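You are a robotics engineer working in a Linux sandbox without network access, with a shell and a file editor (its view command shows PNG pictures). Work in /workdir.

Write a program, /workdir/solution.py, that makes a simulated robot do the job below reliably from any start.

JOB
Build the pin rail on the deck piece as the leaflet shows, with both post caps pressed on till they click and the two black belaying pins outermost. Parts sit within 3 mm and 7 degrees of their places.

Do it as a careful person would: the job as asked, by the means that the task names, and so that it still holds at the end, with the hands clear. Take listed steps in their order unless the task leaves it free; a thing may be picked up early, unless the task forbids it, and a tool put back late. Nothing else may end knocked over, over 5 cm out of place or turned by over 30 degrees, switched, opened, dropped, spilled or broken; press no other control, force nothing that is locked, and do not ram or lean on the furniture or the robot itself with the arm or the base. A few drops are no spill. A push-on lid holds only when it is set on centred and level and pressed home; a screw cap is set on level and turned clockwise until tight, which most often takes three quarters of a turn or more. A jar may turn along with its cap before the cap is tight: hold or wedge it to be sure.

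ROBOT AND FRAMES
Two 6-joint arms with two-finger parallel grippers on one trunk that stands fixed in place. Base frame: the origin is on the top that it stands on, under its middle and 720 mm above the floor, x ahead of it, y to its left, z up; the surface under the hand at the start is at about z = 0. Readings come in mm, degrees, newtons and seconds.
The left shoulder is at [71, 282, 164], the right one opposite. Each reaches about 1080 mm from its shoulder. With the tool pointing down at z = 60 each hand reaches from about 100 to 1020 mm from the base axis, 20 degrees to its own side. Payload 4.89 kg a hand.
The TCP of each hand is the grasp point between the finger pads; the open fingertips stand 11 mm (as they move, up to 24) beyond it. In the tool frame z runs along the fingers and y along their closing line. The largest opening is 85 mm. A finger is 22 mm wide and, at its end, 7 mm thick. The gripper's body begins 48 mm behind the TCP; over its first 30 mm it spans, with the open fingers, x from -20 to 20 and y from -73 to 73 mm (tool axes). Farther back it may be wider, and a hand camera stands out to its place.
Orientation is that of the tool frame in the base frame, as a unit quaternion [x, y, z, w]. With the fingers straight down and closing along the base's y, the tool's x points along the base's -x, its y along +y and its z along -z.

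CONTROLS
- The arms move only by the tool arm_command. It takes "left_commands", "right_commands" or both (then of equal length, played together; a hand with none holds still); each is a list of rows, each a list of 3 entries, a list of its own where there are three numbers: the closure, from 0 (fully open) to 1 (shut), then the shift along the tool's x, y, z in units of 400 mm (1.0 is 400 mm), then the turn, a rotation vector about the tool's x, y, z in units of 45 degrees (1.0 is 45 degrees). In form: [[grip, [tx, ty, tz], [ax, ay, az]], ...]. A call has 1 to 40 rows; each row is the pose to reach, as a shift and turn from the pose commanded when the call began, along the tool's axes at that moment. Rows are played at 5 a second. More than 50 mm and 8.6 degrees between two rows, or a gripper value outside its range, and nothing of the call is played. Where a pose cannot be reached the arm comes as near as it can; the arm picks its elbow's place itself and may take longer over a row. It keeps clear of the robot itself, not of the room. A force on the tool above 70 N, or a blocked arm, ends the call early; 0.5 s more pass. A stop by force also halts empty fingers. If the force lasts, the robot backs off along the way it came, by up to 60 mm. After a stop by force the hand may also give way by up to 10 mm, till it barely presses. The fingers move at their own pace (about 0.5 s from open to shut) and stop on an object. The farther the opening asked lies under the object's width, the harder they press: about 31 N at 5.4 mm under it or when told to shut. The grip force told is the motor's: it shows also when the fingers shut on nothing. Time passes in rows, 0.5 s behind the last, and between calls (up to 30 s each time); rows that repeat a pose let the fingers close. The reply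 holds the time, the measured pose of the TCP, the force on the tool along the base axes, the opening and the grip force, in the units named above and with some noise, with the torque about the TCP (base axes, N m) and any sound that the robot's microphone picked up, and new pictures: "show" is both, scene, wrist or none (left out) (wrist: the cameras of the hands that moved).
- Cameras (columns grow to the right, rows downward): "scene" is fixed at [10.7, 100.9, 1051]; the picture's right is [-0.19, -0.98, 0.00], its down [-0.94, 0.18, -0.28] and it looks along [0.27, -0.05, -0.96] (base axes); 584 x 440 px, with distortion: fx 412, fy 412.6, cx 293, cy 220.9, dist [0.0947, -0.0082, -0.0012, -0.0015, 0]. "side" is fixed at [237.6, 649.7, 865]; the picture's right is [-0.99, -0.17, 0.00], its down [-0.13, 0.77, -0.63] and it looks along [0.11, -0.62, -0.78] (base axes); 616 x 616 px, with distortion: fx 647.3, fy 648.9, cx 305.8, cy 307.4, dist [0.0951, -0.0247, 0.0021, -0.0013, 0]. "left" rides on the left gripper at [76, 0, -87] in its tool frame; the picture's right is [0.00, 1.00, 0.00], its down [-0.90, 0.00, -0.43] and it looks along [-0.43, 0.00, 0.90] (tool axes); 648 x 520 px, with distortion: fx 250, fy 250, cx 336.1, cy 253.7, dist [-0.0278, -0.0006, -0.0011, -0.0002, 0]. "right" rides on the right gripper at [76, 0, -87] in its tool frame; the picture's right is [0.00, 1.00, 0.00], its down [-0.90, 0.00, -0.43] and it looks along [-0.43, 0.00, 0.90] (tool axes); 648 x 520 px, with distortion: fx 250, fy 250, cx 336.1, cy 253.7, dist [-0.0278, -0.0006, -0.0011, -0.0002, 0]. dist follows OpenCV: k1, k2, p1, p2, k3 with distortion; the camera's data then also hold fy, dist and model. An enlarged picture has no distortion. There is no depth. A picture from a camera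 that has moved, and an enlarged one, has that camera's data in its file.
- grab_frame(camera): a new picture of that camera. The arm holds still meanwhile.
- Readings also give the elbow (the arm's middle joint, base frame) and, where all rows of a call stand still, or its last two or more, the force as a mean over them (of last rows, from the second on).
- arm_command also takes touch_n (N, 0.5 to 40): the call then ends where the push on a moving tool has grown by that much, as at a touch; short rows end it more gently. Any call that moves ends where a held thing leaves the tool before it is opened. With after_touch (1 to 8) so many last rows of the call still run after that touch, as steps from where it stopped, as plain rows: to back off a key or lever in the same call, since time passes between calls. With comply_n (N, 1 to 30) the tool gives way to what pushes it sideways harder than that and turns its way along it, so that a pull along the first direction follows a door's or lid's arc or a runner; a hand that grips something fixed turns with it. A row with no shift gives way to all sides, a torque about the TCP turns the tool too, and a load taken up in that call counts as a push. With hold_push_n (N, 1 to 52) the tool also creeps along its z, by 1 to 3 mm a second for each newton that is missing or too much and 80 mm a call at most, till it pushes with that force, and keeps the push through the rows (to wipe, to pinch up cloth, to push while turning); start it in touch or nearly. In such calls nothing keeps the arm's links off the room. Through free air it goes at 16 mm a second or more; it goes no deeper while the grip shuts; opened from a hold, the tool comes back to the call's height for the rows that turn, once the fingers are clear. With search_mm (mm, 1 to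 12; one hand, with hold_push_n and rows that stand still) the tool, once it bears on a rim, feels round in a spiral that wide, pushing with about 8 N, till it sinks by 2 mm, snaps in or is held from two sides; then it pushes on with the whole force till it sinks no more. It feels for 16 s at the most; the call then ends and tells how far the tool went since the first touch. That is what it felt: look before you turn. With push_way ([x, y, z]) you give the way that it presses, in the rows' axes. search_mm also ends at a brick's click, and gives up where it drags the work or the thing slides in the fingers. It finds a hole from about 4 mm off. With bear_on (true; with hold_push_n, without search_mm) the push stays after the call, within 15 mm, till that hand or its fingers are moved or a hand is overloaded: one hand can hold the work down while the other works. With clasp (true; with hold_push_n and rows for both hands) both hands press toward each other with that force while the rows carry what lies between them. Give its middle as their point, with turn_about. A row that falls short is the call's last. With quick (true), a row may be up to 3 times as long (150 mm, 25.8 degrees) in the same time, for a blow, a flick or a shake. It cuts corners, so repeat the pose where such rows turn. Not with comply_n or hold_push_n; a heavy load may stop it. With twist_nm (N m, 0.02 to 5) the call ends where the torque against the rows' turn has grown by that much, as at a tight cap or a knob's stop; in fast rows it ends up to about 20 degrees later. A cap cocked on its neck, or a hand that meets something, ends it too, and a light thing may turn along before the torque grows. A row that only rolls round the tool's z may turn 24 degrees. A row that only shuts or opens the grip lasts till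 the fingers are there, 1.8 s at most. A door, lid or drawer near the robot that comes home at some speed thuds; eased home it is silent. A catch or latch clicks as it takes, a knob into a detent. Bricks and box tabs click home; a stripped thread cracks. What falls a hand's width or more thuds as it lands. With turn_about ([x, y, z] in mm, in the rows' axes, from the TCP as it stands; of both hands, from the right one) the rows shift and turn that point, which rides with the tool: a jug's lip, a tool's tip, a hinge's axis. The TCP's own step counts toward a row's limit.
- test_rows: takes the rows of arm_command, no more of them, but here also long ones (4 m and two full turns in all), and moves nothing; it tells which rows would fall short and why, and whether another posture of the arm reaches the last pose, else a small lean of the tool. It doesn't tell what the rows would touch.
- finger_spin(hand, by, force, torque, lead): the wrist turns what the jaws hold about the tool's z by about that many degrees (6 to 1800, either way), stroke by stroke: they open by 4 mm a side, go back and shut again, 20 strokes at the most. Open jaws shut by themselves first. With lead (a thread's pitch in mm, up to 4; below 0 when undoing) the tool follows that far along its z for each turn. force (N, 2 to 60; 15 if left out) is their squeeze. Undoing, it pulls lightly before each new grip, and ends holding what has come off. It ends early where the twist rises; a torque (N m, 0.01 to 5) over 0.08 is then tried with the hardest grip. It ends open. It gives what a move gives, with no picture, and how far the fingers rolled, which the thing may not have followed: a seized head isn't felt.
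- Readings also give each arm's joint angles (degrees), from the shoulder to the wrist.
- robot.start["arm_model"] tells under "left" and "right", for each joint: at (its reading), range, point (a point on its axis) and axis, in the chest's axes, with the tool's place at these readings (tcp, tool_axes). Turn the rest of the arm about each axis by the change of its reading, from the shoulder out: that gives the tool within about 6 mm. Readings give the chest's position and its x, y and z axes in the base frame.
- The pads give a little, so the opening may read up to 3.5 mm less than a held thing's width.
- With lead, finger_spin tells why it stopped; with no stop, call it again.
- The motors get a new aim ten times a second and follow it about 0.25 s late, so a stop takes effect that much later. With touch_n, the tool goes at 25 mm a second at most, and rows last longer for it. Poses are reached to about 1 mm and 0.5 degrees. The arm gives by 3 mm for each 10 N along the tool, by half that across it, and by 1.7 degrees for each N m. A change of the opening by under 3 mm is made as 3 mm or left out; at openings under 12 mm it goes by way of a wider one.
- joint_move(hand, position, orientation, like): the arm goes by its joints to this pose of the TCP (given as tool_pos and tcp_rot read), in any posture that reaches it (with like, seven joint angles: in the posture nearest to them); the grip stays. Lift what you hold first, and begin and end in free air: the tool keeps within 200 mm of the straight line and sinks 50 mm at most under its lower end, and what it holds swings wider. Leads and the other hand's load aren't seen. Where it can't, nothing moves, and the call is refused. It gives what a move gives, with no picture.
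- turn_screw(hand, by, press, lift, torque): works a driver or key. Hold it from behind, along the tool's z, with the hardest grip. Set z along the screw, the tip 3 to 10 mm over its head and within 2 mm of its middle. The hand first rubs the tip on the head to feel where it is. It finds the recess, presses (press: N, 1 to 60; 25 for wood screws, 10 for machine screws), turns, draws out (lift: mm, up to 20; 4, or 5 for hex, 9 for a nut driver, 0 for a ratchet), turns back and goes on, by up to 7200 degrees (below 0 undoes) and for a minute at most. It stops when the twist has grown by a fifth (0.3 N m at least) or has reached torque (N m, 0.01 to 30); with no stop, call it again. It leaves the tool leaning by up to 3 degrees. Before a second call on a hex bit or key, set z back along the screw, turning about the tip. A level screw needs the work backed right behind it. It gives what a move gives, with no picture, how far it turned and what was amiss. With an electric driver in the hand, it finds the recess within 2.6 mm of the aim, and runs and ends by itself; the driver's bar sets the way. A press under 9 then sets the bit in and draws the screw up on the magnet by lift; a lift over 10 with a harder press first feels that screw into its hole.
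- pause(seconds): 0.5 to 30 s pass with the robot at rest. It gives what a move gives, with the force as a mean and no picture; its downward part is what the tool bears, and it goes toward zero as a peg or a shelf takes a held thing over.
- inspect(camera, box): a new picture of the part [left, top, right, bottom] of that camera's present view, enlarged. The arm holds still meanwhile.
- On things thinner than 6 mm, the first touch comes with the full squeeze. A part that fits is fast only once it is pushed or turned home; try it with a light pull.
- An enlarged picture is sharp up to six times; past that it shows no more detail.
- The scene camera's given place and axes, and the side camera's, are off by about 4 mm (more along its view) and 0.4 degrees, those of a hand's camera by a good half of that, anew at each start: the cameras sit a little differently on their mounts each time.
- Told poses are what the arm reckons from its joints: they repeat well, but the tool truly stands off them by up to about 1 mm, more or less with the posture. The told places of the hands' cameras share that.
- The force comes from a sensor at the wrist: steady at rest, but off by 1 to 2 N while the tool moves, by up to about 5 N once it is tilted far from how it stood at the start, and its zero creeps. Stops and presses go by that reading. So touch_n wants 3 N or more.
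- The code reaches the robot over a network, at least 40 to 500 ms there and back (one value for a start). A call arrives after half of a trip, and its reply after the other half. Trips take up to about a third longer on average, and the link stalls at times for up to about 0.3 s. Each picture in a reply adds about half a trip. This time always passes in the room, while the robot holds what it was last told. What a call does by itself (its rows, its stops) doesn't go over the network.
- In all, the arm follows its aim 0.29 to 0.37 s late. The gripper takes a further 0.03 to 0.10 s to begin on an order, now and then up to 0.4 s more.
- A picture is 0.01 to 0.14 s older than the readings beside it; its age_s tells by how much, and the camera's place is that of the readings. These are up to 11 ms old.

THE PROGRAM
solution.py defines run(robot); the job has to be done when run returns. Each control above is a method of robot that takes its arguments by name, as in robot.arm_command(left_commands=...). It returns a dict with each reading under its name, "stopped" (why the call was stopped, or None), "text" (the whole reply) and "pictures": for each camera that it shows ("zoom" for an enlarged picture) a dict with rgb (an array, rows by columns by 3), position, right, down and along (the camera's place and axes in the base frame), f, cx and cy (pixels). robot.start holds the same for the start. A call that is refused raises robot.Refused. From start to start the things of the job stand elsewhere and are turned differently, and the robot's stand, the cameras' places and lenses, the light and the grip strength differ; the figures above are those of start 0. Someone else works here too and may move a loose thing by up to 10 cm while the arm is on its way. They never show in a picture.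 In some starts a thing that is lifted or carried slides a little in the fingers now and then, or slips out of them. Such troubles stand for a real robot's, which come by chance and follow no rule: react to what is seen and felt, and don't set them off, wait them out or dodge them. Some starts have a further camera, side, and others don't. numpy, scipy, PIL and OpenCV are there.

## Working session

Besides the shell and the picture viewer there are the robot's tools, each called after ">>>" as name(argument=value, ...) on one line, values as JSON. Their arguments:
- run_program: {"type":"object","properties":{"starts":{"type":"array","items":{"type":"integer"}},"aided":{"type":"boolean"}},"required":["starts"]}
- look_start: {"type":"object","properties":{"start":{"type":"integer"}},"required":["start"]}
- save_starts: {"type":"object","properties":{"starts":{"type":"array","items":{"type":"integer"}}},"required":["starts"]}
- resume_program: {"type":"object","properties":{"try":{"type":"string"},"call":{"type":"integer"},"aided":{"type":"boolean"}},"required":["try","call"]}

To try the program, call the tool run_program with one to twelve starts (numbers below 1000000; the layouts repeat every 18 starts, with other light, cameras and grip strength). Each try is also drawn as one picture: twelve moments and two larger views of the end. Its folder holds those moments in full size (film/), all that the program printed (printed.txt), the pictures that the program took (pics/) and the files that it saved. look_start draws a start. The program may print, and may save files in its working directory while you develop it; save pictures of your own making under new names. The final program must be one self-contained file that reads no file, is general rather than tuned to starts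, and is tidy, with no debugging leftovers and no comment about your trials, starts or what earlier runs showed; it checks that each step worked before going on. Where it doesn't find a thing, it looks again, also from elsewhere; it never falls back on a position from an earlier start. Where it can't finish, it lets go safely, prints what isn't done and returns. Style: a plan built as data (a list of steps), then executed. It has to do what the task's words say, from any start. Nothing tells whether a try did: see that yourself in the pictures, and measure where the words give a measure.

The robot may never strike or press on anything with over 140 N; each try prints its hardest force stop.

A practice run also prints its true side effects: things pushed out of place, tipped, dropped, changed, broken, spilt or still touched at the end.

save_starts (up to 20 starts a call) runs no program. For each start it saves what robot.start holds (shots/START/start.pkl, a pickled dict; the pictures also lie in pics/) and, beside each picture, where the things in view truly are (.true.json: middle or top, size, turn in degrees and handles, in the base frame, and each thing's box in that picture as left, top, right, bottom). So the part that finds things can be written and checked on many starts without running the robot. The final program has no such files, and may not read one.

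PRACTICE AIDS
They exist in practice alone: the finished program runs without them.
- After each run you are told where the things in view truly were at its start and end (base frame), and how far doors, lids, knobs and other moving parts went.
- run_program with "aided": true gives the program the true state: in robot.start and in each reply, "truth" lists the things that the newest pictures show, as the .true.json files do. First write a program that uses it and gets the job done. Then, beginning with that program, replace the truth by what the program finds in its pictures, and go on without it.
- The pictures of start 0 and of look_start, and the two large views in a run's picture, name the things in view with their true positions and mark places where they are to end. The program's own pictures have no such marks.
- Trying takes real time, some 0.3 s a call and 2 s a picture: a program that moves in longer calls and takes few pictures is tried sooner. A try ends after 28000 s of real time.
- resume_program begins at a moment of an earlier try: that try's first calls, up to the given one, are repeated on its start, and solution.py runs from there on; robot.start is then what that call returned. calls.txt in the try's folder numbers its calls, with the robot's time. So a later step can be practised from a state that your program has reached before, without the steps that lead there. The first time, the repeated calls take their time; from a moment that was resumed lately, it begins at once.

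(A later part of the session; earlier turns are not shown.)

```bash
cd /workdir && cp -r src tmp/src_v3h && cat build.sh && wc -l src/*.py
```

```text
#!/bin/sh
# ./build.sh        -> final solution.py ; ./build.sh dev [extra.py] -> with logging
cd /workdir
if [ "$1" = dev ]; then cat src/*.py debug.py $2 > solution.py; else cat src/*.py > solution.py; fi
python3 -c "import solution" && wc -l solution.py
  215 src/a_geometry.py
  124 src/b_models.py
  402 src/c_vision.py
  300 src/d_arm.py
  280 src/e_bench.py
  268 src/f_planner.py
  414 src/g_job.py
 2003 total
```

```bash
cd /workdir && cat src/g_job.py
```

```text
# ---------------------------------------------------------------- building

PECKS = ((0, 0), (0, 0), (0, 0.8), (0.7, -0.4), (-0.7, -0.4))
# A fit or a plan that breaks down on odd numbers is a setback like any other.
SETBACKS = (Trouble, ValueError, cv2.error)

Step = namedtuple("Step", "stage name action seat")


def misfit(part, pose):
    """How far a part's ends are from their places at a pose: sideways, and upward."""
    errors = min((carry(part.pose, part.ends) - carry(pose @ turn(x=flip), part.ends)
                  for flip in part.kind.flips), key=norm)
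    return norm(errors[:, :2], axis=1).max(), errors[:, 2].max()


def aligns(view, bodies, freedom):
    """Moves a view's camera so that bodies lie on their edges, and tells whether that worked."""
    before = view.pose
    worked = fit([(view, body) for body in bodies], {view: freedom}) > FOUND
    if not worked:
        view.pose = before
    return worked


def shows_at(view, part, pose, tolerance):
    """Whether a view shows a part at a pose, and no higher than a tolerance over it."""
    known, part.pose = part.pose, pose
    sureness = match([view], part, Freedom(shift(*part.centre), 0.5, 0.5, 3, 0.7, 0.7, 0.5))
    sideways, height = misfit(part, pose)
    part.pose = known
    return sureness > FOUND and sideways < 2.5 and height < tolerance


class Builder:
    """Carries out the steps of the plan on a bench."""

    def __init__(self, bench):
        self.bench, self.planner = bench, Planner(bench)
        self.done = {}

    @property
    def built(self):
        return [self.bench.deck, *dict.fromkeys(self.done.values())]

    @property
    def firm(self):
        return [body for body in self.built if not body.kind or body.kind.spins is not ROUND]

    def loose_parts(self, kind):
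        return [part for part in self.bench.parts if part.kind is kind and part not in self.built]

    def lose(self, part, why):
        self.bench.forget(part)
        self.done = {name: other for name, other in self.done.items() if other is not part}
        return Trouble(f"the {part.kind.name} {why}")

    # Measuring

    def slide_build(self, move, share=1.0):
        """Moves the deck and all on it along the board, by a share of a move."""
        frame = self.bench.deck.pose
        change = inv(frame) @ move @ frame
        step = share * np.r_[change[:2, 3], 0, 0, 0, turn_of(change)[2]]
        for body in self.built:
            body.pose = nudged(body.pose, frame, step)

    def find_deck(self):
        """Looks whether the deck has been moved with all that is on it, and takes note of it."""
        deck, steps = self.bench.deck, np.linspace(-1, 1, 15)
        view, known = self.bench.view_of(deck.centre + circle(220, 40)), deck.pose
        view.blockers = [body for body in view.blockers if body not in self.built]
        searches = [Search([view], body) for body in self.firm]
        view.blockers += self.built
        for far, yaws in ((105, range(-32, 33, 8)), (14, range(-6, 7, 2))):
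            moves = [nudged(np.eye(4), deck.pose, (x, y, 0, 0, 0, yaw))
                     for x, y, yaw in product(far * steps, far * steps, yaws)]
            self.slide_build(max(moves, key=lambda move: sum(
                search.overlap(move @ search.body.pose) for search in searches)))
        free = dict.fromkeys(self.built, Freedom(deck.pose, 5, 5, 0.01, 0.001, 0.001, 3))
        if fit([(view, body) for body in self.firm], free, (8, 6) + WIDE) < 0.7:
            self.slide_build(known @ inv(deck.pose))

    def sight(self, view, seat):
        """A seat's pose as a view has it, or None: from all that is firm round it, then its rim."""
        start, on_deck = view.pose, seat.base is self.bench.deck
        marks = self.firm if on_deck else self.bench.holders(seat.kind)
        rim = [body for body in marks if body.meets(seat.part, 3)] or marks
        frame = raised(placed(np.eye(4), seat.pose[:3, 3]), seat.entry)
        if not aligns(view, marks, Freedom(frame, 2, 2, 0.7, 0.15, 0.15, 0.4)):
            return None
        aligns(view, rim, Freedom(frame, 0.5, 0.5, 0.01, 0.01, 0.01, 0.1))
        move, view.pose = start @ inv(view.pose), start
        seen = move @ seat.pose
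        if on_deck:
            self.slide_build(move, 0.5)
        return seen

    def measure(self, arm, seat, doubtful):
        """Finds how the held part sits in the fingers; returns the seat as this hand sees it.

        A hand's own camera can hardly tell how far off the part is, so in doubt the other helps.
        """
        part = arm.load
        points = seat.framing(part)
        view = self.bench.look(arm, points)
        expected = part.pose = arm.pose @ arm.hold
        sureness = find_held([view], part, arm.pose)
        seen = self.sight(view, seat)
        leaning = part.kind is not RAIL and lean_of(arm.pose) > 10
        if doubtful or leaning or sureness < SURE or norm(misfit(part, expected)) > 2.5:
            with suppress(NoWay):
                other = self.bench.view_of(swept(points, box(*3 * [(-15, 15)])), part)
                if seen is not None and (also := self.sight(other, seat)) is not None:
                    other.pose = seen @ inv(also) @ other.pose
                part.pose = expected
                sureness = find_held([view, other], part, arm.pose)
        if sureness < FOUND:
            raise Trouble(f"the {part.kind.name} is not to be made out in the fingers")
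        arm.hold = inv(arm.pose) @ part.pose
        return seen

    def is_seated(self, part, seat, tolerance, view=None):
        """Whether a part is in its seat; where a view leaves doubt, it is looked at again."""
        part.pose = seat.pose
        view = view or self.bench.look(self.bench.arm, seat.framing(part))
        for looks_left in (2, 1, 0):
            seen = self.sight(view, seat)
            if seen is None:
                self.find_deck()
            part.pose = seat.pose
            if seen is not None and shows_at(view, part, seen, tolerance):
                return True
            if looks_left:
                view = self.bench.view_of(seat.framing(part), part)
        return False

    # Handling

    def confirm(self, arm, part):
        """Sees that a part is still where it was, and takes its place from this hand's camera."""
        view, known = self.bench.look(arm, swept(part.extent, square(15, 0))), part.at(part.pose)
        if track([view], part, Freedom(shift(*part.centre), 4, 4, 0.7, 0.7, 0.7, 3)) > FOUND:
            gone = norm(part.centre - known.centre) > 6
            self.bench.rest(part)
        else:
            part.pose = known.pose
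            gone = filled([view], part) < 0.3 and view.shows(part.points, part).mean() > 0.3
        if gone:
            raise self.lose(part, "is not to be seen where it was")

    def pick(self, grasp):
        arm, part, grip, opening, back = grasp
        self.planner.tried.append(part.pose @ grip)
        self.bench.travel(arm, shift(*60 * back) @ part.pose @ grip, opening)
        self.confirm(arm, part)
        pose = part.pose @ grip
        if not hand_fits(pose, opening, -0.5, self.bench.obstacles(arm, part)):
            raise NoWay(f"seen closely, the {part.kind.name} leaves the fingers no room")
        arm.move(shift(*55 * back) @ pose)
        arm.move(shift(*6 * back) @ pose, 5, touch_n=5)
        if apart(arm.pose, pose)[0] < 9:
            arm.move(pose, 2.5, touch_n=4)
        arrived = apart(arm.pose, pose)[0] < 3
        if arrived:
            with suppress(Trouble):  # Whatever stops the call, the gap tells what is held.
                arm.grip(0)
        if arrived and 3 < arm.gap < span(part, grip) + 3:
            hold = inv(arm.pose) @ part.pose
            arm.load, arm.hold = part, shift(y=-(hold @ grip)[1, 3]) @ hold
        else:
            arm.grip(opening)
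        arm.move(shift(*LIFT * back) @ pose, 10)
        if not arm.load:
            raise self.lose(part, "was not between the fingers" if arrived
                            else "was not reached, as the fingers touched something")

    def hover(self, arm, goals):
        """Carries the held part over one of these goals; returns it and the part's pose there."""
        for goal, pose in self.planner.reachable_endings(arm, arm.load, inv(arm.hold), goals):
            above = raised(pose @ inv(arm.hold), goal.entry + HOVER)
            with suppress(NoWay):
                if stride(arm.pose, above) > NEARBY:
                    self.bench.travel(arm, above, 0)
                elif stride(arm.pose, above) > 5:
                    arm.move(above, 10)
                self.bench.arm = arm
                return goal, pose
        raise NoWay(f"the hand has no room for the {arm.load.kind.name} as it is held")

    def lower(self, arm, pose, entry):
        """Lowers the held part till it bears, jiggling it; tells if it came down to a pose."""
        goal, height = pose @ inv(arm.hold), entry + 3
        arm.settle(raised(goal, height), arm.load.extent)
        for peck, (x, y) in enumerate(PECKS):
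            jiggle = np.roll(circle(0.5, 0, 4), peck, 0)
            poses = [shift(*jiggle[k % 4] * (z > 1.5) + (x, y, z)) @ goal
                     for k, z in enumerate(np.arange(height, -9, -1.2))]
            arm.play(poses, touch_n=arm.load.kind.push)
            height = misfit(arm.load, pose)[1] + 1.5
            if height < 4.5:
                return True
        return False

    def is_home(self, arm, seat, seen):
        """Whether the held part shows in its seat; if it bends the seat aside, the hand yields."""
        for _ in range(3):
            view = self.bench.look(arm, seat.framing(arm.load))
            pushed = self.sight(view, seat)
            if not shows_at(view, arm.load, seen if pushed is None else pushed, 3):
                return False
            if pushed is None or norm(relief := (seen - pushed)[:2, 3]) < seat.most_bend:
                break
            arm.settle(shift(*relief) @ arm.aim, arm.load.extent)
        return True

    def insert(self, arm, seat):
        """Brings the held part from over a seat into it, measuring anew before each try."""
        part = arm.load
        for attempt in range(5):
            seen, start = self.measure(arm, seat, doubtful=attempt > 0), arm.pose
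            if seen is None:
                self.find_deck()
            _, pose = self.hover(arm, [seat])
            if seen is None or stride(arm.pose, start) > NEARBY:
                continue
            pose = seen @ inv(seat.pose) @ pose
            if self.lower(arm, pose, seat.entry) and self.is_home(arm, seat, seen):
                return
            arm.move(raised(arm.aim, seat.entry + HOVER - misfit(part, pose)[1]), 5)
        raise Trouble(f"the {part.kind.name} does not go into its seat")

    def release(self, arm):
        part, arm.load = arm.load, None
        arm.grip(max(round(arm.gap), span(part, inv(arm.hold))) + LET_GO)
        arm.move(shift(*50 * upward(arm.aim)) @ arm.aim, 12)

    def put_down(self, arm, depth):
        """Lowers the held part till it touches, and lets it go."""
        arm.move(raised(arm.aim, -depth), 3, touch_n=4)
        self.bench.forget(arm.load)
        self.release(arm)

    def deliver(self, arm, goals):
        """Leaves the held part at one of these goals."""
        part, (goal, _) = arm.load, self.hover(arm, goals)
        if isinstance(goal, Place):
            self.put_down(arm, goal.entry + HOVER + 30)
            return
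        self.insert(arm, goal)
        self.release(arm)
        if not self.is_seated(part, goal, 2.0):
            raise self.lose(part, "does not sit in its seat")

    def carry_aside(self, arm):
        """Takes the held part over an open place, so that it is not let go on the build."""
        for place in self.planner.places(arm.load, upright=True)[:8]:
            way = place.pose[:3, 3] + 90 * UP - arm.load.centre
            with suppress(NoWay):
                self.bench.travel(arm, shift(*way) @ arm.pose, 0)
                return

    def free_hand(self, arm):
        """After trouble: a part that is still held is put down, and the hand draws back."""
        ways = (lambda: arm.grip(0),
                lambda: self.deliver(arm, self.planner.stands(arm.load)),
                lambda: self.deliver(arm, self.planner.stands(arm.load, most_depth=4)),
                lambda: self.deliver(arm, self.planner.places(arm.load)[:24]),
                lambda: self.carry_aside(arm),
                lambda: self.put_down(arm, arm.pose[2, 3]))
        for way in ways:
            if arm.load:
                with suppress(*SETBACKS):
                    way()
            if arm.load and arm.gap < 2.5:
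                self.bench.forget(arm.load)
                arm.load = None
        things = self.bench.obstacles(arm, arm.load, as_they_stand=True)
        with suppress(Trouble):
            if not any(arm.passage(things).climbs(arm.aim)):
                arm.move(arm.aim @ shift(z=-40), 5, touch_n=6)
            self.bench.park(arm)

    # The actions that steps name

    def mount(self, seat):
        """Takes a loose part, by way of a handier place if need be, and sets it into a seat."""
        name = seat.kind.name
        for _ in range(4):
            if self.bench.hints or not self.loose_parts(seat.kind):
                self.bench.survey()
            parts = self.loose_parts(seat.kind)
            if not parts:
                raise Trouble(f"no loose {name} is to be seen")
            for part in parts:
                if norm(misfit(part, seat.pose)) < 4:
                    if self.is_seated(part, seat, 2.0):
                        return part
                    raise self.lose(part, "does not sit in its seat")
            move = self.planner.next_move(parts, seat)
            if move is None:
                raise self.lose(parts[0], "lies where no hand can take it")
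            grasp, goal = move
            self.pick(grasp)
            self.deliver(grasp.arm, [goal])
            if goal is seat:
                return grasp.part
        raise Trouble(f"the {name} does not come to lie handily")

    def press(self, seat):
        """Presses a cap home with the shut fingertips, harder each time, till it clicks."""
        bench = self.bench
        cap = min((part for part in self.built if part.kind is CAP),
                  key=lambda part: misfit(part, seat.pose))
        touches = [shift(z=CAP_HEIGHT + fingertip(0)) @ turn(z=yaw) @ DOWN for yaw in (0, 90, -90)]
        for arm, touch in cheapest_first((bench.effort(arm, seat.pose @ touch), arm, touch)
                                         for arm, touch in product(bench.arms, touches)):
            pose = seat.pose @ touch
            if (arm.linkage.fits(pose, 0, 1, bench.obstacles(arm, cap))
                    and bench.take_turn(arm).reaches(pose)):
                break
        else:
            raise Trouble("no hand has room to press the cap")
        bench.travel(arm, raised(pose, 45), 40)
        if not self.is_seated(cap, seat, 4.5):
            raise self.lose(cap, "does not sit on its post")
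        pose = seat.pose @ touch
        bench.travel(arm, raised(pose, 25), 0)
        arm.move(raised(pose, 8), 10)
        arm.move(raised(pose, -2), 2, touch_n=4)
        arm.clicks = 0
        for force in (30, 42, 52):
            arm.play([arm.aim] * 10, hold_push_n=force)
            if arm.clicks:
                break
        arm.move(raised(arm.aim, 40), 10)
        bench.travel(arm, raised(pose, 45), 40)
        if not self.is_seated(cap, seat, 2.0 if arm.clicks else 1.0):
            raise Trouble("the cap has not clicked home")
        return cap

    # Carrying out

    def is_due(self, step, plan):
        """Whether a step is still open while all earlier stages are done."""
        return step.name not in self.done and all(
            other.name in self.done for other in plan if other.stage < step.stage)

    def attempt(self, step, number):
        try:
            if number > 1:
                self.find_deck()
            part = step.action(self, step.seat)
        except SETBACKS as trouble:
            print(f"Trouble with '{step.name}': {trouble}")
            for arm in sorted(self.bench.arms, key=lambda arm: bool(arm.load)):
                self.free_hand(arm)
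        else:
            self.done[step.name] = part
            self.planner.tried.clear()
            self.bench.looks.clear()
            print(f"Done: {step.name}")

    def review(self, plan):
        """Looks over the whole build; steps whose part is not in its seat are open again."""
        view = self.bench.view_of(np.vstack([body.extent for body in self.built]))
        for step in plan:
            part = self.done.get(step.name)
            if part and not self.is_seated(part, step.seat, 3.0, view):
                print(f"Trouble with '{step.name}': {self.lose(part, 'has left its seat')}")

    def carry_out(self, plan, rounds=3, tries=5):
        for _ in range(rounds):
            for step, number in product(plan, range(tries)):
                if self.is_due(step, plan):
                    self.attempt(step, number)
            self.review(plan)
            if len(self.done) == len(plan):
                return


def make_plan(deck):
    """The leaflet's stages in their order; each seat is a pose on the top of the deck."""
    mount, press = Builder.mount, Builder.press
    sides = list(zip(("right", "left"), MORTISES))
    pins = [BLACK_PIN] + 4 * [WOODEN_PIN] + [BLACK_PIN]
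    return [
        *(Step(1, f"set the {side} post", mount, Seat(POST, deck, shift(0, y, -15), entry=15))
          for side, y in sides),
        Step(2, "lay the rail", mount,
             Seat(RAIL, deck, shift(z=72) @ turn(z=90) @ turn(y=90), entry=22, most_lean=50)),
        *(Step(3, f"set the {side} cap", mount,
               Seat(CAP, deck, shift(0, y, 81), entry=6, most_lean=25)) for side, y in sides),
        *(Step(4, f"press the {side} cap", press, Seat(CAP, deck, shift(0, y, 79), entry=8))
          for side, y in sides),
        *(Step(5, f"set a {kind.name} in hole {number}", mount,
               Seat(kind, deck, shift(0, y, 47), entry=32, most_lean=25, most_bend=0.35))
          for number, (kind, y) in enumerate(zip(pins, PIN_HOLES), 1)),
    ]


def run(robot):
    bench = Bench(robot)
    plan, builder = make_plan(bench.deck), Builder(bench)
    try:
        bench.begin([step.seat.kind for step in plan if step.action is Builder.mount])
        builder.carry_out(plan)
    except SETBACKS as trouble:
        print(f"Stopping: {trouble}")
    for arm in bench.arms:
        with suppress(Trouble):
            bench.park(arm)
    undone = [step.name for step in plan if step.name not in builder.done]
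    print("Not done: " + ", ".join(undone) if undone else "The pin rail is built.")
```

```bash
cd /workdir && ls tmp/src_v3h && diff -r src tmp/src_v3h && echo same; ./build.sh && cat src/*.py | cmp - solution.py && echo clean
```

```text
a_geometry.py
b_models.py
c_vision.py
d_arm.py
e_bench.py
f_planner.py
g_job.py
same
2003 solution.py
clean
```

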